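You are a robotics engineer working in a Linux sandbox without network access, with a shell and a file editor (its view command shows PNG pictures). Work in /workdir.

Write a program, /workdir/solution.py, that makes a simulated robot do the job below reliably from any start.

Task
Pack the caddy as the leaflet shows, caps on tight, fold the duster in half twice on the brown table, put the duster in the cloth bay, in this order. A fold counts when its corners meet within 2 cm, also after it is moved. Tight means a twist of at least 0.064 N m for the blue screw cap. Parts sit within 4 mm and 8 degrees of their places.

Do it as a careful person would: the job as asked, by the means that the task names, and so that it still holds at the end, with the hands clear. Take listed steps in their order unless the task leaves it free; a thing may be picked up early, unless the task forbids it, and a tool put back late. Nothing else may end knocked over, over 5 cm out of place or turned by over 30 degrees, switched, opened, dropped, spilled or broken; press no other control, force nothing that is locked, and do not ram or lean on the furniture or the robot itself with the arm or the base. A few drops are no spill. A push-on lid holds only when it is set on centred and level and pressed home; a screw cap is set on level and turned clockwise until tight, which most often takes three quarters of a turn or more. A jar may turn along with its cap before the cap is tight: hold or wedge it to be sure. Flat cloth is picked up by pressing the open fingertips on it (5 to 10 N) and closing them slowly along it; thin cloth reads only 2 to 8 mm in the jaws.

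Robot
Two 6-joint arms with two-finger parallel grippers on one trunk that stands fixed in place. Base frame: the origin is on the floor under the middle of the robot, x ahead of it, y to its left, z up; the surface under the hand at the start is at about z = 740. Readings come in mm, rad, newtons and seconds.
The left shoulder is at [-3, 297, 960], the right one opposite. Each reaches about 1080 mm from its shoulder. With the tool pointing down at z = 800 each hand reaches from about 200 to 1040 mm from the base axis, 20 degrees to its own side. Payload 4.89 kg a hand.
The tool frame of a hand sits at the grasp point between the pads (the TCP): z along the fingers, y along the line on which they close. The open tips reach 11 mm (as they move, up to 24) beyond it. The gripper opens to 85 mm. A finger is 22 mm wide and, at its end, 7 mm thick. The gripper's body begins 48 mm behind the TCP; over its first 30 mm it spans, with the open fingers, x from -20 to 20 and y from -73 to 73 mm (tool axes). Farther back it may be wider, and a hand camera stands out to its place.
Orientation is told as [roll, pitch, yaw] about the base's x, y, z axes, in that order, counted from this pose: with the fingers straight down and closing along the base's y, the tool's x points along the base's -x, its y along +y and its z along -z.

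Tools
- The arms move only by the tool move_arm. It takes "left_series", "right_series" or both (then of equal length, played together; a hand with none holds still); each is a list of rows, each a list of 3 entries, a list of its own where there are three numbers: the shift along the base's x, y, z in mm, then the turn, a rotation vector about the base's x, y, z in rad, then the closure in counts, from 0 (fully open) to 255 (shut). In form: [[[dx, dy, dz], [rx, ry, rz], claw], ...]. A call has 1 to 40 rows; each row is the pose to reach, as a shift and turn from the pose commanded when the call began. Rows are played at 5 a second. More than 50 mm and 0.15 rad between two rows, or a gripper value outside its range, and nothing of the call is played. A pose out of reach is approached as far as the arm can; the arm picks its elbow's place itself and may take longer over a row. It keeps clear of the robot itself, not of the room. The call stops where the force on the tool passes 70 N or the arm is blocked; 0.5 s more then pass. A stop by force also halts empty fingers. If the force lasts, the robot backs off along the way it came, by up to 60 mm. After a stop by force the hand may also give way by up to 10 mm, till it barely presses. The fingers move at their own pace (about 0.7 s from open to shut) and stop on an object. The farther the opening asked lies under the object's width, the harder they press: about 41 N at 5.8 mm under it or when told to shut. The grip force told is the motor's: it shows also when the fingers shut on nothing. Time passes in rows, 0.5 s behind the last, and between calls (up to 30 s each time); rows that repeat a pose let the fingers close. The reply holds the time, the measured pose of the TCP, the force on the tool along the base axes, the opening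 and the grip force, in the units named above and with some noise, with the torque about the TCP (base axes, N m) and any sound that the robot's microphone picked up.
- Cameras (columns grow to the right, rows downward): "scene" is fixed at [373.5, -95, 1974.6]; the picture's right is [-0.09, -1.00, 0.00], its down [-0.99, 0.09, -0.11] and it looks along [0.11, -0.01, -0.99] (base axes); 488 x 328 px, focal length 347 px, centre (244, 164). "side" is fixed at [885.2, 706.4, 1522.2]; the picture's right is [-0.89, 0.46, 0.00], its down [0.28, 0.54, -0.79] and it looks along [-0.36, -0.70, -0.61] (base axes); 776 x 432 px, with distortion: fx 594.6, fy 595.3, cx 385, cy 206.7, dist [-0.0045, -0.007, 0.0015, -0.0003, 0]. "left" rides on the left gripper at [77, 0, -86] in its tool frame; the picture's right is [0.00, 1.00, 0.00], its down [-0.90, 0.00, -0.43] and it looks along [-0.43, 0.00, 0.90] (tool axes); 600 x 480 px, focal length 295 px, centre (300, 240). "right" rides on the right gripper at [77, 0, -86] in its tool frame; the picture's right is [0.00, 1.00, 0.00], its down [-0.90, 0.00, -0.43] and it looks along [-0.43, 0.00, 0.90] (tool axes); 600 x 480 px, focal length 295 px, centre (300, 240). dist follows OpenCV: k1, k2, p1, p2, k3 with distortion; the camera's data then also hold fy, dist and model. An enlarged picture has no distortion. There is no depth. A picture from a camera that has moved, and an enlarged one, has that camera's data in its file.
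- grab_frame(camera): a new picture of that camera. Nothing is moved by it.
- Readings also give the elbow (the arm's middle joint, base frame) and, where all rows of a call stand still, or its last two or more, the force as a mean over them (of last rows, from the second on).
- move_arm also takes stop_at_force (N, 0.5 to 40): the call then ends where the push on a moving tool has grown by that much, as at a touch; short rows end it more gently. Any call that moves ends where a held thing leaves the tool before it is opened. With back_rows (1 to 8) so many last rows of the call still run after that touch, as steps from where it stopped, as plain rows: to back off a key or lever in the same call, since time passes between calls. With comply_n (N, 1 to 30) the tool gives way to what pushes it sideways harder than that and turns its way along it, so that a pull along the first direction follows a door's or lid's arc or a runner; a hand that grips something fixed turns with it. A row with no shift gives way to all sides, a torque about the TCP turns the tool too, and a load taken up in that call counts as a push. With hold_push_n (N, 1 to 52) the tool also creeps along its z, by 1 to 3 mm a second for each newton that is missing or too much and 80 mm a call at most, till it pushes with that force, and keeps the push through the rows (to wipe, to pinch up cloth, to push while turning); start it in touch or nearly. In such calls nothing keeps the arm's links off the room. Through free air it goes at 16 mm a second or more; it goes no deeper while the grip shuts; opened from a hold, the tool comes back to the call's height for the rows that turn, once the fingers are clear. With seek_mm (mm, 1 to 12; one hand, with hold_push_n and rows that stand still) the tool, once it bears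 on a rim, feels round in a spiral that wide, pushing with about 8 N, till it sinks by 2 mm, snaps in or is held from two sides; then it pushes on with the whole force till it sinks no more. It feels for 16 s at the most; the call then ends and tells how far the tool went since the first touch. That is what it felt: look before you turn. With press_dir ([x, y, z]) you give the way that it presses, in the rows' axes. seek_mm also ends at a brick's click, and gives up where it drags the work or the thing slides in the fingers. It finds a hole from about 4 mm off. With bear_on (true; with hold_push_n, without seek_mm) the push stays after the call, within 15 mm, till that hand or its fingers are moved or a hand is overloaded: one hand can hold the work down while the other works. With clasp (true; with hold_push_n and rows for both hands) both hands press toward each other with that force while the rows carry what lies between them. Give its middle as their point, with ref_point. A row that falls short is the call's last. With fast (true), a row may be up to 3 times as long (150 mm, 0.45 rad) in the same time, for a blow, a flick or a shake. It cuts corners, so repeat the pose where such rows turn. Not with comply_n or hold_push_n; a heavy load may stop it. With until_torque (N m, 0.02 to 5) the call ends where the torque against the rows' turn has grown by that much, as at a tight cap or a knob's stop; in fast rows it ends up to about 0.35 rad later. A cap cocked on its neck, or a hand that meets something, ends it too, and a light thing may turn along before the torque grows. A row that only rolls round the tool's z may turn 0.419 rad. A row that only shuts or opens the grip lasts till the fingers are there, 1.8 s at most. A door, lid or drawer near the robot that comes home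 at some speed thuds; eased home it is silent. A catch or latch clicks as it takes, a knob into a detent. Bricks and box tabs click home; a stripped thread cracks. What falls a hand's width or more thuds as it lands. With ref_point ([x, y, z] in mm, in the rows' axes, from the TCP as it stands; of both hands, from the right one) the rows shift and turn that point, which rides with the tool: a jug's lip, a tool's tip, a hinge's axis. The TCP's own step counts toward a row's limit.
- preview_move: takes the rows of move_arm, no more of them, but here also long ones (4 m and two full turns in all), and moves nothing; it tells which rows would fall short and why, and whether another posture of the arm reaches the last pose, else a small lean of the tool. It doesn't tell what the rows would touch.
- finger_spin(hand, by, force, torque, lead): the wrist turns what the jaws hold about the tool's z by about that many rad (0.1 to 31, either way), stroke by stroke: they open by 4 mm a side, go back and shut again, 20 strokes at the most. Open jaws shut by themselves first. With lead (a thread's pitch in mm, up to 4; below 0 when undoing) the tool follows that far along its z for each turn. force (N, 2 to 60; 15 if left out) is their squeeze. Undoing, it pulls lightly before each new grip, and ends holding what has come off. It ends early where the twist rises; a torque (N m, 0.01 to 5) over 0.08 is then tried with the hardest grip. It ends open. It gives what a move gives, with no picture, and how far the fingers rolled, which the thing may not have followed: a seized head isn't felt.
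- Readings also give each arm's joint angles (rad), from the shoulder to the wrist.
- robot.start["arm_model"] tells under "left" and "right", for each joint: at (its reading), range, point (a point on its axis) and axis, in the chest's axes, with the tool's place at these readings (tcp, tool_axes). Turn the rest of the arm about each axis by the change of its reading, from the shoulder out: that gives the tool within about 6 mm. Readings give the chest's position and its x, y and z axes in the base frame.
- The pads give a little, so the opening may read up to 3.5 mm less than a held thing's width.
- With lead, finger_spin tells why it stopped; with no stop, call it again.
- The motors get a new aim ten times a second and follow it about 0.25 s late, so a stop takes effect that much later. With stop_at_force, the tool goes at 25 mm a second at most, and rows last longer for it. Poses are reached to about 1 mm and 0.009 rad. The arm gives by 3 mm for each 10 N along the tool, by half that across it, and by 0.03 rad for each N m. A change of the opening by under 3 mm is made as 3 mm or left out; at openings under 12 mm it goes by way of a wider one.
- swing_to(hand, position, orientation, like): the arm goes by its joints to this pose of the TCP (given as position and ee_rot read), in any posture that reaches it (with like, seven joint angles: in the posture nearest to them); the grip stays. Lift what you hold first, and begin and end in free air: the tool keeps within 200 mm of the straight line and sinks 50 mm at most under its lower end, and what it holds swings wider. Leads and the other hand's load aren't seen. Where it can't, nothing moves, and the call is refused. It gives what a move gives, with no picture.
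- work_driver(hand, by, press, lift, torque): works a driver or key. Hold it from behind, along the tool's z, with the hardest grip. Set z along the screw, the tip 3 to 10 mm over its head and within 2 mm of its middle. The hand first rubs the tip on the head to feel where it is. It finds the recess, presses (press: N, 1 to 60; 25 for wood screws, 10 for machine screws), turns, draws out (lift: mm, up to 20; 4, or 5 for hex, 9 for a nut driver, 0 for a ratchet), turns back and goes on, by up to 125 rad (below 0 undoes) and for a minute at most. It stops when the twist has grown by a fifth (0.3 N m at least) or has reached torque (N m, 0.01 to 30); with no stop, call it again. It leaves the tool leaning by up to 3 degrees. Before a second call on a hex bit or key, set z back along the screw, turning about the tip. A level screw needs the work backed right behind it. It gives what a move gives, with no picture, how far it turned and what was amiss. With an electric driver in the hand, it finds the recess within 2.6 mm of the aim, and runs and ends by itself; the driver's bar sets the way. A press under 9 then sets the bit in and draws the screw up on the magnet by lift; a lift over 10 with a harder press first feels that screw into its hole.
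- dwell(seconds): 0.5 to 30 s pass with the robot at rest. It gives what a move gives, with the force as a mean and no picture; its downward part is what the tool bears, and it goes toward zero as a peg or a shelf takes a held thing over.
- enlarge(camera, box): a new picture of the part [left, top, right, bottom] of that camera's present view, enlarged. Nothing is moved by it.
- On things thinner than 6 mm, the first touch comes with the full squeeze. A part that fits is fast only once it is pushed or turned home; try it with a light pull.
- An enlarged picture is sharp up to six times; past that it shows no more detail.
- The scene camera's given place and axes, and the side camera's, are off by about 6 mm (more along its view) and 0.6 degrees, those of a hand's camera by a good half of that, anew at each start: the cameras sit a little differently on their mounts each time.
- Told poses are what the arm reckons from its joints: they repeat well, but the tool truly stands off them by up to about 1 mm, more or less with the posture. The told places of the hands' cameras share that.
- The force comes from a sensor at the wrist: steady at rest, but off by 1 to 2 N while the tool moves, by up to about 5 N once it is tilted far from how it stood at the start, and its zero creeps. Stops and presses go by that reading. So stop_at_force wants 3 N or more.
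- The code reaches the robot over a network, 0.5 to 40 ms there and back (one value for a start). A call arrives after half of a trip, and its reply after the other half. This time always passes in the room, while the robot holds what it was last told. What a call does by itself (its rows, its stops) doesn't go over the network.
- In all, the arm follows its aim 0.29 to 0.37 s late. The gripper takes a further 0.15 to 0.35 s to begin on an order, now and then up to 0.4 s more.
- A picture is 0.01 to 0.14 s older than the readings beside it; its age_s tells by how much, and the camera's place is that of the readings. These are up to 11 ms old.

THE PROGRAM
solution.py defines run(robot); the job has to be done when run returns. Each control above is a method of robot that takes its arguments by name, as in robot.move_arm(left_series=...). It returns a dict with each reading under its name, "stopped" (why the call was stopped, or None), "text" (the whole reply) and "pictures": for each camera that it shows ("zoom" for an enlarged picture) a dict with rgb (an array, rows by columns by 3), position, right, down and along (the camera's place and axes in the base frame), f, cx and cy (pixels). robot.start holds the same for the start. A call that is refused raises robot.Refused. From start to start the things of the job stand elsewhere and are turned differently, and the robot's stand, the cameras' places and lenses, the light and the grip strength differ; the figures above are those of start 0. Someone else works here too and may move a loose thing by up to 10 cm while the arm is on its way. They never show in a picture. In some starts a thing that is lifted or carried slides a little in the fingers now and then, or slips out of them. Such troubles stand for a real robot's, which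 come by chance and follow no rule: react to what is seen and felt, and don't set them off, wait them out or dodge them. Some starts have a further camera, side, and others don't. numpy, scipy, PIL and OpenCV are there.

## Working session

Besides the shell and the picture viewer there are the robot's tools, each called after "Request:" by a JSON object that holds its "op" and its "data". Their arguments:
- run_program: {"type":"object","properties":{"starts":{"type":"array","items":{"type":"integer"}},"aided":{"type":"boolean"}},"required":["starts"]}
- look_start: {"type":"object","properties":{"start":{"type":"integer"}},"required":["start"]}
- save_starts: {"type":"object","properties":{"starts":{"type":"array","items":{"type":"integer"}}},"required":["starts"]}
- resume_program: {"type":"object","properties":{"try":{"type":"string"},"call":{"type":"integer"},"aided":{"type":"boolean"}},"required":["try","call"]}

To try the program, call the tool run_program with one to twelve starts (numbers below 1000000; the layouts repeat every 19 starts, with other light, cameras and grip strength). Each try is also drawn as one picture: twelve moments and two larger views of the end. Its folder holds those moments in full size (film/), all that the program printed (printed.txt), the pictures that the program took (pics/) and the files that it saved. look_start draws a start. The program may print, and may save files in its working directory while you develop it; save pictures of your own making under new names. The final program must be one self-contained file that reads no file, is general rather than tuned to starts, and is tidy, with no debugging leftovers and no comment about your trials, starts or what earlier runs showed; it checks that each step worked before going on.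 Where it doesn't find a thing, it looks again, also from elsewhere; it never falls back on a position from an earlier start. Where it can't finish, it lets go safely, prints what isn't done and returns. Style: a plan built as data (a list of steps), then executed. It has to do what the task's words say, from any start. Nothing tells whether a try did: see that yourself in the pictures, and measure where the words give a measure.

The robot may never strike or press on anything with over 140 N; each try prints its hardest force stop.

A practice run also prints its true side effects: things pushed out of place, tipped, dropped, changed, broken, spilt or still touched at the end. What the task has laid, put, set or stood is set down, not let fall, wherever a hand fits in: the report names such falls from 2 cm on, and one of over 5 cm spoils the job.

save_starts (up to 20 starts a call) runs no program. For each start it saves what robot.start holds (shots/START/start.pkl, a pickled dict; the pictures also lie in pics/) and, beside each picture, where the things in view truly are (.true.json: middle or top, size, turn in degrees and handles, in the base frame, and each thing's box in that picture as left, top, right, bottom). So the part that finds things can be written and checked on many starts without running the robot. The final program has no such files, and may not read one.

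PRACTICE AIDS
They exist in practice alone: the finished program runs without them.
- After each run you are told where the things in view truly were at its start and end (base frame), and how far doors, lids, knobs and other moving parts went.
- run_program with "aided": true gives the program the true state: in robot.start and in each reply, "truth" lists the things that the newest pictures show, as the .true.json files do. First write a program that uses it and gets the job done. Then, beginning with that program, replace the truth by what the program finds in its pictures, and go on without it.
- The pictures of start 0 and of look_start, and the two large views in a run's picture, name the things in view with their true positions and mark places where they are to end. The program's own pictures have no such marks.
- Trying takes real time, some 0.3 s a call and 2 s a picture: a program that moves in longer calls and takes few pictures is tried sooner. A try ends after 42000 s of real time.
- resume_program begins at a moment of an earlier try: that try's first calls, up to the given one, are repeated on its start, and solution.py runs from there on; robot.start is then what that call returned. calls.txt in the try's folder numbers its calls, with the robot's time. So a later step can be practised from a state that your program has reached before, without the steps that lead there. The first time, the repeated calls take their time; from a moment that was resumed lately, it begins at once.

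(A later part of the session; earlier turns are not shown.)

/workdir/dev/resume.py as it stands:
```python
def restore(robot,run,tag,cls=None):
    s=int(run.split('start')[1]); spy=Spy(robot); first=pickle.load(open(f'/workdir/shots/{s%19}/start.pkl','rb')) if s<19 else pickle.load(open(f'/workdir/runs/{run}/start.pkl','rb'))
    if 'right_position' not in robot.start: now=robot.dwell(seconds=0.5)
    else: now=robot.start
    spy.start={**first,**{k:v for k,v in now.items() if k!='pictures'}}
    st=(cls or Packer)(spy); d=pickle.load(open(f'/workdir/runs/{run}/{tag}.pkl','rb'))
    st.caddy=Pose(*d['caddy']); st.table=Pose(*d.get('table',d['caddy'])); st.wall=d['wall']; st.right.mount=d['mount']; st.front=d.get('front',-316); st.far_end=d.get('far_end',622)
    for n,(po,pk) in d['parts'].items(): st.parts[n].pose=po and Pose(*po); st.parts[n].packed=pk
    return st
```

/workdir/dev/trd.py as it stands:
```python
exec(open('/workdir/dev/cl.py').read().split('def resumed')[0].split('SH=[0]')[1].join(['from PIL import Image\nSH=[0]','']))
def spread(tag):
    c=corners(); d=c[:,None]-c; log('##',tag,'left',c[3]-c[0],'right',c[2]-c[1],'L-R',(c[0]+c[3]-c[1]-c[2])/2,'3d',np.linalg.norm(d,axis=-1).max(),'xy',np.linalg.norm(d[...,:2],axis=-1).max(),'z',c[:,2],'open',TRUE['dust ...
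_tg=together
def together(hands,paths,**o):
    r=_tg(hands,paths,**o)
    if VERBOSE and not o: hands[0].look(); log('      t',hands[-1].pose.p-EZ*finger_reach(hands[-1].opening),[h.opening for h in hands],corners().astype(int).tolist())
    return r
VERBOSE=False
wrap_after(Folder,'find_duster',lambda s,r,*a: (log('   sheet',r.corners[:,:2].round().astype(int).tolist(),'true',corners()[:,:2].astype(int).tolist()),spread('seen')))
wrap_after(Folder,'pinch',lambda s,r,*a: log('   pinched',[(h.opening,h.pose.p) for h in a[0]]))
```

```bash
cd /workdir; cat dev/h3.py | cut -c1-220; echo ------; cat dev/hx.py | cut -c1-220
```

```text
exec(open('/workdir/dev/h2.py').read().split('def fold2')[0])
def closeup(st,tag,p,yaw=0,lean=8,way=None,dist=230):
    st.travel(st.viewpoint(p,dist,yaw,lean),85,rest=3); st.right.look(); st.right.look_at(np.array([p]),55)
    c=corners(); d=c[:,None]-c; way=-EY if way is None else way; B=np.c_[np.cross(way,EZ),way,EZ]
    log('##',tag,'3d %.0f'%np.linalg.norm(d,axis=-1).max(),'rel1',((c[[2,3,0]]-c[1])@B).round().astype(int).tolist(),'z1',int(c[1,2]),'top',int(TRUE['duster']['top_z']))
def peek(st,tag,way):
    st.right.look(); c=corners(); d=c[:,None]-c; B=np.c_[np.cross(way,EZ),way,EZ]
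    log('##',tag,'3d %.0f'%np.linalg.norm(d,axis=-1).max(),'rel1',((c[[2,3,0]]-c[1])@B).round().astype(int).tolist(),'z1',int(c[1,2]),'top',int(TRUE['duster']['top_z']),'w',st.right.opening)
def fold2(st,W=42,inset=80,short=26,iron=0,sweep=52,h=20,rel=20,H=100):
    sh=st.find_duster(380,4); c=corners(); log('## f1 left',c[3]-c[0],'right',c[2]-c[1])
    a,b=sh.near_left,sh.near_right; d=unit(b-a); ex=np.cross(EZ,d); st.d2=d
    p=sh.edge(a+ex*inset,-d)+d*(W/2-3)
    gather(st,[st.right],[p],d,(-1,),W,shift=W/2+1)
    flip(st,[st.right],(a+b)/2,d,[short],h,rel,sweep,H); closeup(st,'f2',b+ex*30-d*30,way=d)
    if iron:
        h=st.right; h.claw=255; q=Pose(np.r_[(b+ex*22-d*85)[:2],st.table_z+finger_reach(0)+iron],axes(d,-1))
        h.go(q.raised(60),q.raised(8),q.shifted(d*25),step=30); h.go(q.shifted(d*95),step=10); h.go(h.pose.raised(100)); closeup(st,'ironed',b+ex*30-d*30,way=d)
def stow(st,W=50,e=8,off=0,to=0,drag=100,zend=6,rel=18,sweep=8,H=60,F=7):
    sh=st.find_duster(300,10); d=unit(sh.leftward); h=st.right; mid=(sh.near_left+sh.far_left)/2-unit(sh.ahead)*off
    edge=sh.edge(mid,d); length=(edge-sh.edge(sh.middle,-d))@d; log('length',length)
    gather(st,[h],[edge-d*(W/2-e)],d,(-1 if to==-90 else 1,),W,shift=-.5*W,top=10,F=F); peek(st,'closed',-d)
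    bay=st.caddy@Pose(CADDY.BAY); way=bay.R@heading(to); c=tips([h]); L=length-W+e+4
    ang=math.atan2(np.cross(d,way)[2],d@way); ang-=2*math.pi*(to==-90 and ang>0); M=turn(EZ*ang)
    end=bay.p+way*(99-36)+M@np.cross(EZ,d)*((c-sh.middle)@np.cross(EZ,d))+EZ*zend
    up=Pose(c-d*30+EZ*(L+50)); track([h],c,np.eye(3),seg(Pose(c),up,22),1); peek(st,'up',-d); c=tips([h])
    tot=L+drag; first=Pose(end-way*tot+EZ*(L+(30 if drag<70 else 12)),M); over=np.r_[first.p[:2],c[2]]
    n=max(math.ceil(1.5*norm(over-c)/30),math.ceil(1.5*abs(ang)/.11)); path=[Pose(c+s*(over-c),turn(EZ*ang*s)) for s in smooth(np.arange(1,n+1)/n)]
    for i in range(0,len(path),20):
        rows=[x@Pose(c).inverse()@R0 for x in path[i:i+20]] if i else [x@Pose(c).inverse()@(R0:=h.pose) for x in path[:20]]
        h.follow(rows)
    c=tips([h]); now=Pose(c,M); path=[now]*2+seg(now,first,15); n=math.ceil(tot/9)
    for s in smooth(np.linspace(0,1,n+1)[1:]):
        left=tot*(1-s); z=(first.p[2]-end[2])*(1-s)**.8 if drag<70 else np.interp(left,(0,45,tot-L*.75,tot),(0,H*.6,H,first.p[2]-end[2]))
        path.append(Pose(end-way*left+EZ*z,M))
    track([h],c,M,path,1); peek(st,'down',-way)
    h.set_opening(rel); shift_together([h],way*sweep,7); shift_together([h],130*EZ,35,0)
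    st.travel(st.viewpoint(bay.p,300,0,8),85); peek(st,'end',-way); closeup(st,'endz',corners().mean(axis=0),way=-way)
def run(robot):
    st=Folder(Spy(robot)); s=layout(); V=eval(open('/workdir/dev/variant').read())[s]; log(s,V)
    try:
        quick(st); save(st,'state_%03d'%NCALL[0])
        for f,v in zip((fold1,fold2,stow),V): log('=====',f.__name__); f(st,**v); save(st,'state_%03d'%NCALL[0])
    finally: done(st)
------
exec(open('/workdir/dev/trd.py').read())
import json,glob
def layout():
    for s in range(19):
        for f in glob.glob(f'/workdir/shots/{s}/pics/*.true.json'):
            d=json.load(open(f))
            for t in (d if isinstance(d,list) else d.get('things',d)):
                if t['name']=='duster' and np.abs(np.array(t['own_corners'])-corners()).max()<2.5: return s
def quick(st):
    st.find_caddy(); st.calibrate_camera(); st.wall=-255; st.front=-310; st.far_end=622
    for n,p in st.parts.items():
        t=TRUE.get(TN[n])
        if t and p.stands: p.pose=Pose(np.r_[t['centre'][:2],740.])
def peek(st,tag,cam='left',off=60,m=130):
    snap(st.robot,cam,[st.right.pose.out(EZ*off)] if cam=='left' else None,tag,m); c=corners(); d=c[:,None]-c
    log('##',tag,'3d %.0f'%np.linalg.norm(d,axis=-1).max(),'p',np.linalg.norm(c[[0,1]]-c[[3,2]],axis=1).round(),'c0',c[0].astype(int).tolist(),'rel',(c[1:]-c[0]).astype(int).tolist(),'top',TRUE['duster']['top_z'],'w',st.
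def axes(d,side):
    x=side*np.cross(EZ,d); return np.c_[x,np.cross(-EZ,x),-EZ]
def gather(st,hands,points,d,sides,W,shift=0,F=7,top=6,z=None):
    tools=[Pose(np.r_[p[:2],st.table_z+finger_reach(W)+(top if z is None else z)],axes(d,s)) for p,s in zip(points,sides)]
    for h,t in reversed(list(zip(hands,tools))): st.travel(t.raised(70),W,h,rest=0)
    shift_together(hands,-70*EZ,25,2); o=dict(hold_push_n=F) if z is None else {}
    for _ in range(3 if o else 0):
        together(hands,[[h.pose]*6 for h in hands],**o)
        if min(h.force[2] for h in hands)>F-2: break
    n=int(W/7)+3; claws=np.r_[np.linspace(hands[0].claw,255,n+1)[1:],255,255]
    rows=[[(d*min(i/(n-1),1)*shift+(0 if o else EZ*(finger_reach(W*max(0,1-(i+1)/n))-finger_reach(W)))).tolist(),[0,0,0],int(k)] for i,k in enumerate(claws)]
    r=st.robot.move_arm(**{h.name+'_series':rows for h in hands},**o)
    for h in hands: h.read(r); h.claw=255
    log('closed',[(h.opening,round(h.pose.p[2]-23.8-st.table_z,1)) for h in hands])
def track(hands,centre,R,path,rest=0):
    """hands ride on a frame; path: list of Pose of the frame"""
    rel=[Pose(centre,R).inverse()@h.pose for h in hands]; path=path+[path[-1]]*rest
    while path:
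        s=together(hands,[[x@r for x in path[:40]] for r in rel]); path=path[40:]
        if s: log('STOP',s); return s
def seg(a,b,step=25,ts=.1):
    r=rotvec(b.R@a.R.T); n=max(1,math.ceil(1.5*max(norm(b.p-a.p)/step,norm(r)/ts)))
    return [Pose(a.p+s*(b.p-a.p),turn(s*r)@a.R) for s in smooth(np.arange(1,n+1)/n)]
def tips(hands): return np.mean([h.pose.p for h in hands],0)-EZ*finger_reach(0)
def lay(st,hands,d,L,end,way,drag=45,zend=5,wopen=24,sweep=22,tag='',arc=0,cam='left',clear=20):
    """d: present direction that is to become way"""
    c=tips(hands); now=Pose(c); M=turn(EZ*math.atan2(np.cross(d,way)[2],d@way))
    up=Pose(np.r_[(c-d*arc)[:2],max(c[2],end[2])+L+clear+arc*.3])
    track(hands,c,np.eye(3),seg(now,up,22),1); peek(st,tag+'up',cam,100)
    c=tips(hands); first=Pose(end-way*(L+drag)+EZ*(L+4),M); over=first.raised(c[2]-first.p[2])
    ts=np.linspace(0,1,17)[1:]; tot=L+drag
    path=seg(Pose(c),over,30)+[over]*2+seg(over,first,15)
    path+=[Pose(end-way*tot*(1-s)+EZ*(zend+(L+4-zend)*(1-s)**.8),M) for s in smooth(ts)]
    track(hands,c,np.eye(3),path,1); peek(st,tag+'down',cam,20)
    for h in hands: h.claw=h.counts(wopen)
    shift_together(hands,0*EZ,1,4)
    if sweep: shift_together(hands,way*sweep,7)
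    shift_together(hands,90*EZ,35,0); peek(st,tag+'free',cam,110)
REF=[None]
def peek(st,tag,cam=None,off=60,m=130,way=None):
    if cam: snap(st.robot,cam,[st.right.pose.out(EZ*off)] if cam=='left' else None,tag,m)
    else: st.right.look()
    c=corners(); d=c[:,None]-c; way=-EY if way is None else way; B=np.c_[np.cross(way,EZ),way,EZ]
    log('##',tag,'3d %.0f'%np.linalg.norm(d,axis=-1).max(),'rel',((c[1:]-c[0])@B).round().astype(int).tolist(),'z0',int(c[0,2]),'top',int(TRUE['duster']['top_z']),'w',st.right.opening)
def flip(st,hands,origin,d,shorts,h,release,sweep,H=100):
    paths=[]
    for hand,short in zip(hands,shorts):
        a=hand.pose; g=mirrored(a.p,origin,d)-d*short; g[2]=st.table_z+finger_reach(0)+h
        paths.append([Pose(a.p+(g-a.p)*smooth(t)+EZ*H*math.sin(math.pi*t)**.9,a.R) for t in np.linspace(0,1,24)[1:]])
    s=together(hands,paths); s and log('STOP',s)
    for hand in hands: hand.claw=hand.counts(release)
    shift_together(hands,0*EZ,1,4); shift_together(hands,d*sweep,8); shift_together(hands,90*EZ,35,0)
def fold1(st,away=False,shorts=(14,20),inset=62,W=36):
    sh=st.find_duster(450); st.back=max(st.back,st.table.into(sh.far_right)[0]+30)
    across=unit(sh.leftward); d=unit(unit(sh.ahead)+np.cross(across,EZ))*(1 if away else -1)
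    l,r=(sh.near_left,sh.near_right) if away else (sh.far_left,sh.far_right)
    pts=[sh.edge(p,-d)+d*(W/2-3) for p in (l-inset*across,r+inset*across)]
    hands=[st.left,st.right]; gather(st,hands,pts,d,(1,-1) if away else (-1,1),W,shift=W/2+1)
    flip(st,hands,sh.middle,d,shorts,16,16,45); st.park_left(); st.away=away
def closeup(st,tag,p,yaw=0,lean=8,way=None,dist=230):
    st.travel(st.viewpoint(p,dist,yaw,lean),85,rest=3); st.right.look(); st.right.look_at(np.array([p]),55)
    c=corners(); d=c[:,None]-c; way=-EY if way is None else way; B=np.c_[np.cross(way,EZ),way,EZ]
    log('##',tag,'3d %.0f'%np.linalg.norm(d,axis=-1).max(),'rel1',((c[[2,3,0]]-c[1])@B).round().astype(int).tolist(),'z1',int(c[1,2]),'top',int(TRUE['duster']['top_z']))
def peek(st,tag,way):
    st.right.look(); c=corners(); d=c[:,None]-c; B=np.c_[np.cross(way,EZ),way,EZ]
    log('##',tag,'3d %.0f'%np.linalg.norm(d,axis=-1).max(),'rel1',((c[[2,3,0]]-c[1])@B).round().astype(int).tolist(),'z1',int(c[1,2]),'top',int(TRUE['duster']['top_z']),'w',st.right.opening)
```

```bash
cd /workdir && ls && wc -l src/*.py dev/*.py && cat mk.sh && cat src/70_duster.py
```

```text
dev
mk.sh
pics
runs
shots
solution.py
src
start0
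tools
view
   124 src/10_base.py
   193 src/20_shapes.py
   247 src/30_vision.py
   176 src/40_motion.py
   313 src/50_station.py
   442 src/60_packing.py
   269 src/70_duster.py
    24 src/90_plan.py
    61 dev/cl.py
    24 dev/colstat.py
     8 dev/d0.py
    13 dev/d0b.py
    28 dev/d1.py
    30 dev/d2.py
    31 dev/d3.py
    12 dev/d4.py
    17 dev/d5.py
    16 dev/d6.py
    26 dev/d7.py
    39 dev/d8.py
    24 dev/d9.py
    10 dev/e1.py
    26 dev/e2.py
    28 dev/e3.py
     5 dev/e4.py
    13 dev/e5.py
    20 dev/e6.py
    56 dev/full.py
    64 dev/geo.py
    80 dev/h1.py
    54 dev/h2.py
    43 dev/h3.py
    59 dev/h4.py
    19 dev/holdset.py
    69 dev/hooks.py
    82 dev/hx.py
    32 dev/lib.py
    42 dev/mini.py
   176 dev/old70.py
    13 dev/p1.py
    17 dev/prof.py
     7 dev/prof2.py
    47 dev/prof3.py
    19 dev/prof4.py
     9 dev/resume.py
    15 dev/t1.py
    18 dev/t10.py
    13 dev/t2.py
     9 dev/t3.py
    10 dev/t4.py
    14 dev/t5.py
    30 dev/t6.py
    22 dev/t7.py
     4 dev/t8.py
     5 dev/t9.py
    16 dev/tr.py
    11 dev/trd.py
     3 dev/v.py
    10 dev/vv.py
  3287 total
#!/bin/bash
# dev build: mk.sh <entry>
cd /workdir; cat src/[1-9]*.py dev/hooks.py dev/tr.py dev/resume.py dev/$1.py > solution.py; mkdir -p /tmp/ld; cd /tmp/ld; python -c "import runpy; runpy.run_path('/workdir/solution.py')['run']; print('loads')"

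# -------------------------------------------------------------------------------------- duster

@dataclass
class Sheet:
    """The duster as seen from above: its outline on the table, and its four outermost corners."""
    outline: np.ndarray
    near_left: np.ndarray
    near_right: np.ndarray
    far_right: np.ndarray
    far_left: np.ndarray

    @property
    def corners(self):
        return np.array([self.near_left, self.near_right, self.far_right, self.far_left])

    @property
    def middle(self):
        return self.corners.mean(axis=0)

    @property
    def ahead(self):
        return (self.far_left + self.far_right - self.near_left - self.near_right) / 2

    @property
    def leftward(self):
        return (self.far_left + self.near_left - self.far_right - self.near_right) / 2

    def edge(self, point, outward):
        """Where a finger's track through a point leaves the cloth."""
        offsets = self.outline - point
        on_track = np.abs(offsets @ np.cross(EZ, outward)) < PAD_HALF_WIDTH
        return point + outward * (offsets[on_track] @ outward).max()


def sheet_in(view, table, height):
    """The duster in a picture, or None unless all of it shows."""
    mask = cv2.morphologyEx(view.mask("yellow").astype(np.uint8), cv2.MORPH_OPEN, np.ones((2, 2), np.uint8))
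    mask &= view.mask("yellow")
    contours = cv2.findContours(cv2.morphologyEx(mask, cv2.MORPH_CLOSE, np.ones((5, 5), np.uint8)),
                                cv2.RETR_EXTERNAL, cv2.CHAIN_APPROX_NONE)[0]
    if not contours:
        return None
    outline = view.on_level(max(contours, key=cv2.contourArea)[:, 0] + 0.5, table.p[2] + height)
    middle, size, angle = cv2.minAreaRect(table.into(outline)[:, :2].astype(np.float32))
    if min(size) < 60 or not view.sees(outline + 4 * unit(outline - outline.mean(axis=0))).all():
        return None
    outline[:, 2] = table.p[2]
    yaw = (angle + 45) % 90 - 45
    return Sheet(outline, *(outline[np.argmax(outline @ table.R @ heading(yaw + a))] for a in (135, -135, -45, 45)))


def play_together(hands, series, **options):
    reply = hands[0].robot.move_arm(**{hand.name + "_series": rows for hand, rows in zip(hands, series)}, **options)
    for hand in hands:
        hand.read(reply)
    return reply["stopped"]


def together(hands, paths, **options):
    """Take one hand or both along paths of equal length. Gives the reason of a stop, or None."""
    for first in range(0, len(paths[0]), 40):
        stopped = play_together(hands, [hand.rows(path[first:first + 40]) for hand, path in zip(hands, paths)], **options)
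        if stopped:
            return stopped
    return None


def shift_together(hands, shift, step, rest=1):
    count = max(1, math.ceil(1.5 * norm(shift) / step))
    shares = np.r_[smooth(np.arange(1, count + 1) / count), np.ones(rest)]
    return together(hands, [[hand.pose.shifted(s * shift) for s in shares] for hand in hands])


def mirrored(point, origin, normal):
    return point - 2 * np.dot(point - origin, normal) * normal


def closing_along(direction, side):
    """Tool pointing down and closing along a level direction, with its camera to the left (side 1) or right of it."""
    x = side * np.cross(EZ, direction)
    return np.c_[x, np.cross(-EZ, x), -EZ]


@dataclass
class Fold:
    opening: float  # of the jaws as they are set on the cloth
    inset: float    # from a corner along the edge to the pinch
    short: tuple    # each pinch is laid down this far short of its place, as the hem springs out
    height: float   # of the fingertips as they let go, and the opening then
    sweep: float    # they then move on by this much, to turn the hem over


FIRST_FOLD = Fold(36, 62, (14, 20), 16, 45)
SECOND_FOLD = Fold(42, 80, (26,), 20, 52)
PRESS = 7.0
OVERHANG = 22.0  # the duster's near edge is slid this far over the table's, so that a finger gets under the folds
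HOOK = dict(depth=14.0, tilt=50, push=14.0, H=70.0, h=10.0, release=14, sweep=16)


class Folder(Packer):
    """Folds the duster and lays it in the cloth bay."""

    def __init__(self, robot):
        super().__init__(robot)
        self.duster_at = None  # where the duster's middle should be by now
        self.depth = None      # of the duster spread flat, from its near edge to its far edge
        self.crease = None     # a point of the first crease, and the way from it to the near edge

    def find_duster(self, distance, height=1.0):
        """Measure the duster from above, from farther off if need be."""
        target = self.table.out((-80, 440, 0)) if self.duster_at is None else self.duster_at
        for more, yaw, nearer in ((0, 0, 0), (50, 0, 50), (90, 0, 0), (50, 30, -60), (90, -40, 60)):
            try:
                self.travel(self.viewpoint(target - nearer * self.table.R[:, 0], distance + more, yaw, 8), opening=85, rest=3)
            except Failed:
                continue
            sheet = sheet_in(self.right.look(), self.table, height)
            if sheet is not None:
                self.duster_at = sheet.middle
                return sheet
        raise Failed("the duster was not found")

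    def touch_down(self, hands, points, tools, opening, force):
        """Set the fingertips on the cloth."""
        poses = [Pose(point + EZ * (finger_reach(opening) + 6), R) for point, R in zip(points, tools)]
        for hand, pose in reversed(list(zip(hands, poses))):
            self.travel(pose.raised(70), opening, hand, rest=0)
        shift_together(hands, -70 * EZ, 25, 2)
        for _ in range(3):
            together(hands, [[hand.pose] * 6 for hand in hands], hold_push_n=force)
            if min(hand.force[2] for hand in hands) > force - 2:
                break

    def feel_table_edge(self):
        hand = self.right
        outside = self.table @ Pose(np.array([self.front - PAD_HALF_WIDTH - 14, 420, finger_reach(0) - 12]), DOWN)
        self.travel(outside.raised(60), opening=0, rest=0)
        hand.go(outside, step=20, rest=1)
        if hand.creep(28 * self.table.R[:, 0], 1.2, 3.5):
            self.front = self.table.into(hand.pose.p)[0] + PAD_HALF_WIDTH
        hand.go(outside, outside.raised(60), step=20)

    def draw_to_edge(self):
        """Slide the duster square to the table, until its near edge stands out over the table's."""
        self.feel_table_edge()
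        sheet, hands, toward = self.find_duster(450), [self.left, self.right], -self.table.R[:, 0]
        self.depth, inset, deep = norm(sheet.ahead), 55.0, OVERHANG + 16
        ahead, left = unit(sheet.ahead), unit(sheet.leftward)
        starts = [sheet.near_left - inset * left + deep * ahead, sheet.near_right + inset * left + deep * ahead]
        first = self.table.out((self.front - OVERHANG + deep, self.far_end - inset - 6, 0))
        ends = [first, first - norm(starts[0] - starts[1]) * self.table.R[:, 1]]
        self.touch_down(hands, starts, [closing_along(toward, side) for side in (-1, 1)], 0, PRESS - 1)
        count = math.ceil(max(norm(b - a) for a, b in zip(starts, ends)) / 7)
        shares = np.r_[smooth(np.arange(1, count + 1) / count), 1]
        together(hands, [[hand.pose.shifted(s * (b - a)) for s in shares] for hand, a, b in zip(hands, starts, ends)],
                 hold_push_n=PRESS - 1)
        shift_together(hands, 90 * EZ, 25, 0)
        self.duster_at = np.mean(ends, axis=0) - toward * (self.depth / 2 - deep)
        self.park_left()

    def fold(self, hands, edges, sides, crease, way, how):
        """Pinch up the cloth at points of its edge, carry them over a crease, and stroke the hem flat."""
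        points = [edge + way * (how.opening / 2 - 3) for edge in edges]
        self.touch_down(hands, points, [closing_along(way, side) for side in sides], how.opening, PRESS)
        count = int(how.opening / 7) + 3
        claws = np.r_[np.linspace(hands[0].claw, 255, count + 1)[1:], 255, 255]
        rows = [[(way * min(i / (count - 1), 1) * (how.opening / 2 + 1)).tolist(), [0, 0, 0], int(claw)]
                for i, claw in enumerate(claws)]
        play_together(hands, [rows] * len(hands), hold_push_n=PRESS)
        paths = []
        for hand, short in zip(hands, how.short):
            hand.claw, start = 255, hand.pose
            goal = mirrored(start.p, crease, way) - way * short
            goal[2] = self.table_z + finger_reach(0) + how.height
            paths.append([Pose(start.p + (goal - start.p) * smooth(t) + EZ * 100 * math.sin(math.pi * t) ** 0.9, start.R)
                          for t in np.linspace(0, 1, 24)[1:]])
        together(hands, paths)
        for hand in hands:
            hand.claw = hand.counts(how.height)
        shift_together(hands, 0 * EZ, 1, 4)
        shift_together(hands, way * how.sweep, 8)
        shift_together(hands, 90 * EZ, 35, 0)

    def first_fold(self):
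        sheet = self.find_duster(450)
        across = unit(sheet.far_left - sheet.far_right)
        way, inset = np.cross(EZ, across), FIRST_FOLD.inset
        edges = [sheet.edge(point, -way) for point in (sheet.far_left - inset * across, sheet.far_right + inset * across)]
        self.crease = (sheet.far_left + sheet.far_right + way * self.depth) / 2, way
        self.fold([self.left, self.right], edges, (-1, 1), *self.crease, FIRST_FOLD)
        self.duster_at = self.crease[0] + way * self.depth / 4
        self.park_left()

    def second_fold(self):
        sheet = self.find_duster(380, 4)
        point, toward = self.crease
        way, point = np.cross(EZ, toward), point + toward * (self.depth / 2 - SECOND_FOLD.inset)
        left, right = sheet.edge(point, -way), sheet.edge(point, way)
        self.fold([self.right], [left], (-1,), (left + right) / 2, way, SECOND_FOLD)
        self.duster_at = (left + 3 * right) / 4

    def hook_poses(self, hem):
        """Tool axes, opening, and the way of the lower fingertip under the four corners, whose right edge is at hem."""
        options, depth = [], HOOK["depth"]
        for tilt, yaw, lean in itertools.product(range(30, HOOK["tilt"] + 1, 5), (-20, -10, 0, 10), (0, 10, 20, 30)):
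            R = self.table.R @ turn(EZ * math.radians(yaw)) @ turn(EY * math.radians(lean)) @ turn(EX * math.radians(tilt)) @ DOWN
            opening = min(85.0, (depth + 26) / R[2, 1])
            shape, balls = on_pad(np.zeros(3), self.table.R.T @ R, opening), gripper_balls(opening)
            points = np.vstack([np.c_[finger_points(opening), np.zeros(30 + 6)], balls])
            for out in range(10, 22):
                slab = box_distance(shape.out(points[:, :3]), (out, -999, -999), (999, 999, depth)) - points[:, 3]
                if slab.min() > 1.5:
                    under = hem + depth * math.tan(math.radians(tilt)) + 2
                    tips = self.table.out([(self.front - out, v, z) for v, z in (
                        (hem - 18, 50), (hem - 18, -depth), (under, -depth), (under + HOOK["push"], 1))])
                    options.append((tilt - 2 * out - 0.15 * lean - 0.1 * abs(yaw), R, opening, tips))
                    break
        for _, R, opening, tips in sorted(options, key=lambda option: -option[0]):
            poses = [on_pad(tip, R, opening) for tip in tips] + [on_pad(tips[-1], R, 4)]
            if self.right.posture(np.array([pose.p for pose in poses]), np.array([R] * len(poses)))[2].all():
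                return R, opening, tips
        raise Failed("the hand cannot get under the duster")

    def grip_corners(self):
        """Put one finger under the four corners where they stand out over the table's edge, and shut the other on them."""
        hand, outline = self.right, self.table.into(self.find_duster(300, 4).outline)
        hem = outline[outline[:, 0] < self.front + 5, 1].min()
        R, opening, tips = self.hook_poses(hem)
        poses = [on_pad(tip, R, opening) for tip in tips]
        self.travel(poses[0], opening, rest=0)
        hand.go(poses[1].raised(HOOK["depth"] + 8), step=20)
        hand.creep(poses[1].p - hand.pose.p, 4, 8)
        hand.go(*poses[1:3], step=8)
        hand.go(poses[3], step=6, rest=1)
        openings = np.r_[np.linspace(opening, 0, 9)[1:], 0, 0]
        hand.play([hand.rows([on_pad(tips[-1], R, max(w, 4))])[0][:2] + [hand.counts(w)] for w in openings])
        hand.claw = 255

    def draw_into_bay(self):
        """Tow the duster by its corners along the bay's diagonal, and let go of them in the far right corner."""
        hand, bay = self.right, self.caddy @ Pose(CADDY.BAY)
        start, end = hand.pose.out(EZ * finger_reach(0)), bay.out((54, -56, HOOK["h"]))
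        controls = np.array([start, start + self.table.R @ (10, -190, 0), end - bay.R @ (160, -160, 0), end])
        t = np.linspace(0, 1, 400)[:, None]
        curve = sum(math.comb(3, i) * t ** i * (1 - t) ** (3 - i) * point for i, point in enumerate(controls))
        along = np.r_[0, np.cumsum(np.linalg.norm(np.diff(curve, axis=0), axis=1))]
        curve[:, 2] = np.interp(along, (0, 70, along[-1] - 90, along[-1]), (start[2], *[self.table_z + HOOK["H"]] * 2, end[2]))
        ends = [bay.R @ tool_axes(yaw, -lean) for lean in range(0, 36, 5) for yaw in (90, 75, 60)]
        room = self.clearance(hand, [on_pad(end, R, 0) for R in ends], 0.0)
        last = ends[int(np.argmax(np.minimum(room, 8)))]
        poses = []
        for s in smooth(np.linspace(0, 1, 65)[1:]) * along[-1]:
            upright = turn(smooth(min(s / 100, 1)) * rotvec(self.table.R @ DOWN @ hand.pose.R.T)) @ hand.pose.R
            R = turn(smooth(np.clip((s - 40) / (0.6 * along[-1]), 0, 1)) * rotvec(last @ DOWN.T @ self.table.R.T)) @ upright
            poses.append(on_pad(curve[np.searchsorted(along, s - 1e-6)], R, 0))
        hand.follow(poses + poses[-1:])

    def release_corners(self):
        hand, bay = self.right, self.caddy @ Pose(CADDY.BAY)
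        hand.set_opening(HOOK["release"])
        hand.go(hand.pose.shifted(bay.R @ (HOOK["sweep"], 0, 3)), step=6)
        hand.go(hand.pose.raised(130))
        self.duster_at = bay.p


def on_pad(point, R, opening):
    """The tool's pose with the tip of the pad of its finger on the -y side at a point."""
    return Pose(point - R @ (0, -opening / 2, finger_reach(opening)), R)
```

```bash
cd /workdir && cat src/90_plan.py dev/full.py dev/hooks.py dev/tr.py dev/resume.py; cat dev/variant; cat tools/lg.sh tools/cl.sh tools/ed.py dev/vv.py
```

```text
# ---------------------------------------------------------------------------------------- plan

CONTAINERS = {"swab tube": "far right", "polish jar": "middle right", "dust blower": "middle left",
              "spray can": "near right", "dropper bottle": "near left"}

#       what is to be done, the method that does it, its arguments
PLAN = [
    ("find the things", "survey", ()),
    ("make room for the hand", "make_room", (CONTAINERS,)),
    *((f"stand the {name} in its pocket", "seat", (name, seat)) for name, seat in CONTAINERS.items()),
    ("press the green cap on the swab tube", "push_cap", ("green cap", "swab tube", 66.0)),
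    ("press the red cap on the spray can", "push_cap", ("red cap", "spray can", 83.0)),
    ("screw the blue cap on the dropper bottle", "screw_cap", ("blue cap", "dropper bottle", 75.0)),
    ("stand the black brush in the right socket", "seat", ("black brush", "right socket")),
    ("stand the blue brush in the left socket", "seat", ("blue brush", "left socket")),
    ("draw the duster to the table's edge", "draw_to_edge", ()),
    ("fold the duster in half", "first_fold", ()),
    ("fold the duster in half again", "second_fold", ()),
    ("grip", "grip_corners", ()),
    ("tow", "draw_into_bay", ()),
    ("release", "release_corners", ()),
]
import json,glob,traceback
def corners(): return np.array(TRUE['duster']['own_corners'])
def layout():
    for s in range(19):
        for f in glob.glob(f'/workdir/shots/{s}/pics/*.true.json'):
            d=json.load(open(f))
            for t in (d if isinstance(d,list) else d.get('things',d)):
                if t['name']=='duster' and np.abs(np.array(t['own_corners'])-corners()).max()<2.5: return s
def show(st,tag):
    if 'duster' not in TRUE: return log('##',tag)
    c=corners(); d=c[:,None]-c; D=TRUE['duster']
    log('##',tag,'3d %.0f'%np.linalg.norm(d,axis=-1).max(),'c1',st.table.into(c[1]).round().astype(int).tolist(),'rel',(c[[2,3,0]]-c[1]).round().astype(int).tolist(),'top',int(D['top_z']),'open',D['lies_open'],'w',st.right.opening)
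def peek(st,tag): st.right.look(); show(st,tag)
wrap_after(Folder,'find_duster',lambda s,r,*a: show(s,'seen'))
wrap_after(Folder,'feel_table_edge',lambda s,r,*a: log('front',s.front))
wrap_after(Folder,'hook_poses',lambda s,r,*a: log('hook',a[0],r[0][:,2],r[0][:,1],r[1],s.table.into(r[2][2])))
PEEK=[None,0]
def peeky(n):
    o=getattr(Hand,n)
    def g(h,*a,**k):
        top=PEEK[1]==0; PEEK[1]+=1
        try: r=o(h,*a,**k)
        finally: PEEK[1]-=1
        if PEEK[0] and top: peek(*PEEK[0])
        return r
    setattr(Hand,n,g)
for n in('go','play','follow','set_opening'): peeky(n)
wrap_after(Folder,'hook_poses',lambda s,r,*a: PEEK.__setitem__(0,(s,'hook')))
def quick(st):
    st.find_caddy(); st.calibrate_camera(); st.wall=-255; st.front=-310; st.far_end=622
    for n,p in st.parts.items():
        t=TRUE.get(TN[n])
        if t and p.stands: p.pose=Pose(np.r_[t['centre'][:2],740.])
def save2(st):
    save(st,'state_%03d'%NCALL[0]); pickle.dump(dict(duster_at=st.duster_at,depth=st.depth,crease=st.crease),open('duster_%03d.pkl'%NCALL[0],'wb'))
def variant(s):
    V=eval(open('/workdir/dev/variant').read()).get(s,{}); log('layout',s,V)
    for k,v in V.items():
        if k in HOOK: HOOK[k]=v
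        else: globals()[k]=v
def steps(st,plan):
    for what,m,a in plan:
        for k in range(3):
            try:
                log('=====',what); PEEK[0]=(st,m) if m in('draw_into_bay','release_corners') else None
                getattr(st,m)(*a); save2(st); break
            except (Failed,st.robot.Refused) as e:
                log('FAILED',e); print('FAILED',what,e); PEEK[0]=None
                try: st.recover()
                except Failed as e: log('RECOVER FAILED',e)
        if m=='survey': report(st)
    PEEK[0]=None; st.find_duster(300,8); log('## end',(st.caddy@Pose(CADDY.BAY)).into(TRUE['duster']['centre']))
def run(robot):
    st=Folder(Spy(robot)); variant(layout())
    try: steps(st,PLAN)
    finally: done(st)

# ======================= development hooks (not part of the final program)
import pickle, time, functools, os
np.set_printoptions(precision=2,suppress=True,linewidth=170)
TN={'dropper bottle':'dropper bottle','spray can':'red spray can','dust blower':'dust blower','polish jar':'polish jar','swab tube':'swab tube','blue cap':'blue screw cap','red cap':'red snap cap','green cap':'green push cap','blue brush':'soft dusting brush','black brush':'stiff flux brush'}
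LOG=open('log.txt','w'); TRUE={}; NCALL=[0]; NOW=[0.0]; T0=time.time(); DUMP=[]
def log(*a):
    print('[%d %.0fs]'%(NCALL[0],NOW[0]),*[('%.2f'%x if isinstance(x,(float,np.floating)) else x) for x in a],file=LOG,flush=True)
class Spy:
    def __init__(s,r):
        pickle.dump(r.start,open('start.pkl','wb')); s.r=r; s.start=r.start; s.Refused=r.Refused; s.note(r.start)
    def note(s,r):
        for t in r.get('truth') or []: TRUE[t['name']]=t
        NOW[0]=r.get('time_s',NOW[0])
    def __getattr__(s,n):
        def call(**k):
            r=getattr(s.r,n)(**k); NCALL[0]+=1; s.note(r)
            opts={a:b for a,b in k.items() if 'series' not in a and a not in('camera','box')}
            extra=[l for l in r['text'].split('\n') if l and not l.startswith(('left_','right_','chest','time_s','right joints','left joints','taken','stopped','head pan')) and 'times; it has' not in l]
            if opts or r['stopped'] or extra:
                h='left' if 'left_series' in k and 'right_series' not in k else 'right'
                log('   ',n,opts,'->',(r['stopped'] or '').replace('the force on the tool changed by as much as was asked; the commanded pose now','TOUCH')[:110],extra or '',*([np.array(r[h+'_position']),'F',np.array(r[h+'_force']),'Tz',r[h+'_wrist_torque'][2],'w',r[h+'_opening']] if h+'_position' in r else []))
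            return r
        return call
def brief(x):
    if isinstance(x,Pose): return 'P(%s ax %s)'%(x.p,x.axis)
    if isinstance(x,(float,np.floating)): return '%.2f'%x
    if isinstance(x,(tuple,list)): return '('+', '.join(brief(y) for y in x[:6])+')'
    if isinstance(x,View): return 'view'
    if isinstance(x,(Hand,Station,Lathe,Caddy,Part)): return getattr(x,'name','.')
    return str(x)[:90]
def trace(cls,*names):
    for n in names:
        def wrap(f,n=n):
            @functools.wraps(f)
            def g(*a,**k):
                t=time.process_time()
                try: r=f(*a,**k)
                except Exception as e: log(n,[x for x in a if isinstance(x,str)],'RAISED',repr(e)); raise
                nm=[x for x in a if isinstance(x,str)]; tr=TRUE.get(TN.get(nm[0])) if nm else None
                log(n,*nm,'->',brief(r),('true %s t%s'%(tr['centre'],tr['tilt']) if tr else ''),'(%.1fs)'%(time.process_time()-t) if time.process_time()-t>1 else '')
                return r
            return g
        if cls is None: globals()[n]=wrap(globals()[n])
        else: setattr(cls,n,wrap(getattr(cls,n)))
def vdict(v):
    return dict(rgb=cv2.imencode('.png',v.rgb)[1],position=v.told.p,right=v.told.R[:,0],down=v.told.R[:,1],along=v.told.R[:,2],f=v.focal[0],cx=v.centre[0],cy=v.centre[1],cam=(v.camera.p,v.camera.R),hand=v.hand and (v.hand.p,v.hand.R),w=v.opening,call=getattr(v,'call',0),corners=TRUE.get('duster',{}).get('own_corners'))
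VIEWS={}
_vi=View.__init__
def _init(s,*a,**k):
    _vi(s,*a,**k); s.call=NCALL[0]; VIEWS[s.call]=vdict(s)
View.__init__=_init
_fit=fit
def fit(views,shape,pose,freedoms,others=(),pivot=None):
    r=_fit(views,shape,pose,freedoms,others,pivot)
    if len(views)==1 and views[0].focal[0]>296:
        v=views[0]; im=(255*(v.rgb/255.)**.75).astype(np.uint8)
        for u in v.project(visible_contour(v,shape,r[0],others)[0]): cv2.circle(im,(int(u[0]),int(u[1])),1,(0,255,255),-1)
        cv2.putText(im,'q%.2f'%r[1],(5,470),0,.6,(255,255,0),2); cv2.imwrite('fit_%03d_%s.jpg'%(v.call,'c' if shape is CADDY else '%d'%shape.height),im[...,::-1])
    return r
def save(st,tag='state'):
    pickle.dump(dict(caddy=st.caddy and (st.caddy.p,st.caddy.R),table=st.table and (st.table.p,st.table.R),wall=st.wall,front=st.front,far_end=st.far_end,mount=st.right.mount,parts={n:(p.pose and (p.pose.p,p.pose.R),p.packed) for n,p in st.parts.items()}),open(tag+'.pkl','wb'))
def done(st):
    save(st); pickle.dump(VIEWS,open('views.pkl','wb')); log('END real %.0fs'%(time.time()-T0))
def report(st):
    log('caddy',st.caddy.p,'yaw',math.degrees(rotvec(st.caddy.R)[2]),'wall',st.wall,'mount',st.right.mount,'true bay',TRUE.get('cloth bay',{}).get('top'))
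    for n,p in st.parts.items():
        t=TRUE.get(TN[n]); c=None if p.pose is None else p.pose.out(EZ*p.shape.height/2)
        log('  ',n,c,'err',None if c is None or not t else c-t['centre'])
trace(Station,'find_again','find_caddy_again'); trace(Packer,'confirm','press_on','tighten','recover','move_to_stopover')
def wrap_after(cls,n,f):
    o=getattr(cls,n)
    def g(s,*a,**k):
        r=o(s,*a,**k); f(s,r,*a); return r
    setattr(cls,n,g)
def tru(s,n,po):
    t=TRUE.get(TN[n]); return '%s t%s'%(po.out(EZ*s.parts[n].shape.height/2)-t['centre'],t['tilt']) if t else None
wrap_after(Packer,'look_again_at_hold',lambda s,r,*a: log('   hold',s.held,brief(s.right.pose@s.hold),'err',tru(s,s.held,s.right.pose@s.hold)))
wrap_after(Packer,'fit_held',lambda s,r,*a: log('      fit_held',a[2],r[0].p-a[1].p,'%.1fdeg'%degrees_between(r[0].axis,a[1].axis),r[1]))
wrap_after(Station,'follow_caddy',lambda s,r,*a: log('   caddy',s.caddy.p))
wrap_after(Packer,'note_hold',lambda s,r,*a: log('   held',s.held,'w',s.right.opening,'tool',brief(s.right.pose),'hold',brief(s.hold),'err',tru(s,s.held,s.right.pose@s.hold)))
wrap_after(Packer,'lower_onto',lambda s,r,*a: log('   lowered: above',s.above(a[0])))
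wrap_after(Station,'gone',lambda s,r,*a: r and log('   GONE',r))
wrap_after(Station,'caddy_in_place',lambda s,r,*a: r or log('   CADDY NOT IN PLACE'))
wrap_after(Station,'refine',lambda s,r,*a: len(a[1])==1 and log('   refine',a[0],'score',r[1],'err',tru(s,a[0],r[0])))
def restore(robot,run,tag,cls=None):
    s=int(run.split('start')[1]); spy=Spy(robot); first=pickle.load(open(f'/workdir/shots/{s%19}/start.pkl','rb')) if s<19 else pickle.load(open(f'/workdir/runs/{run}/start.pkl','rb'))
    if 'right_position' not in robot.start: now=robot.dwell(seconds=0.5)
    else: now=robot.start
    spy.start={**first,**{k:v for k,v in now.items() if k!='pictures'}}
    st=(cls or Packer)(spy); d=pickle.load(open(f'/workdir/runs/{run}/{tag}.pkl','rb'))
    st.caddy=Pose(*d['caddy']); st.table=Pose(*d.get('table',d['caddy'])); st.wall=d['wall']; st.right.mount=d['mount']; st.front=d.get('front',-316); st.far_end=d.get('far_end',622)
    for n,(po,pk) in d['parts'].items(): st.parts[n].pose=po and Pose(*po); st.parts[n].packed=pk
    return st
{0:dict(OVERHANG=22),1:dict(OVERHANG=26,depth=20,H=100),2:dict(OVERHANG=22),3:dict(OVERHANG=18,H=55),4:dict(OVERHANG=26,depth=22,tilt=60),5:dict(OVERHANG=18,depth=18,H=100),
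6:dict(OVERHANG=22,depth=22,push=8),7:dict(OVERHANG=18,H=100),8:dict(OVERHANG=22,depth=20,tilt=60,H=55),10:dict(OVERHANG=24),12:dict(OVERHANG=28,depth=26,tilt=60,H=100),16:dict(OVERHANG=20,push=20)}
#!/bin/bash
# lg.sh run [from] [to]
sed 's/ ax \[0\. 0\. 1\.\]//g; s/, .press_dir.: \[0, 0, -1\]//; s/stopped in row [0-9]* (right hand): //; s/  */ /g' /workdir/runs/$1/log.txt | awk -v a=${2:-0} -v b=${3:-9999} '{n=substr($1,2)+0; if(n>=a&&n<=b)print}' | cut -c1-${W:-210}
#!/bin/bash
cd /workdir; for r in runs/$1_*; do echo "== $r"; W=150 tools/lg.sh $(basename $r) | grep -v "move_arm {'\|sheet\|=====\|## seen\|caddy\|END" | cut -d' ' -f3- | sed 's/np.float64//g; s/, /,/g'; tail -1 $r/printed.txt; done
def sub(f,a,b,n=1):
    f='/workdir/'+f; s=open(f).read(); assert s.count(a)>=1,(f,a); open(f,'w').write(s.replace(a,b) if n==0 else s.replace(a,b,n))
def between(f,a,b,new):
    f='/workdir/'+f; s=open(f).read(); i=s.index(a); j=s.index(b,i) if b else len(s); open(f,'w').write(s[:i]+new+s[j:])
# vv.py tag cols w runs... : montage of the views logged under '## tag'
import sys,re; exec(open('/workdir/dev/lib.py').read())
ims=[];ks=[]
for run in sys.argv[4:]:
    vs=pickle.load(open(f'/workdir/runs/{run}/views.pkl','rb'))
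    for tag in sys.argv[1].split(','):
        for l in open(f'/workdir/runs/{run}/log.txt'):
            m=re.match(r'\[(\d+) .*## '+tag+' ',l)
            if m and int(m[1]) in vs: ims.append((255*(cv2.imdecode(vs[int(m[1])]['rgb'],1)/255.)**.8).astype(np.uint8)); ks.append(run[4:]+' '+tag)
mont(ims,'/workdir/view/b.png',int(sys.argv[2]),int(sys.argv[3]),ks)
```

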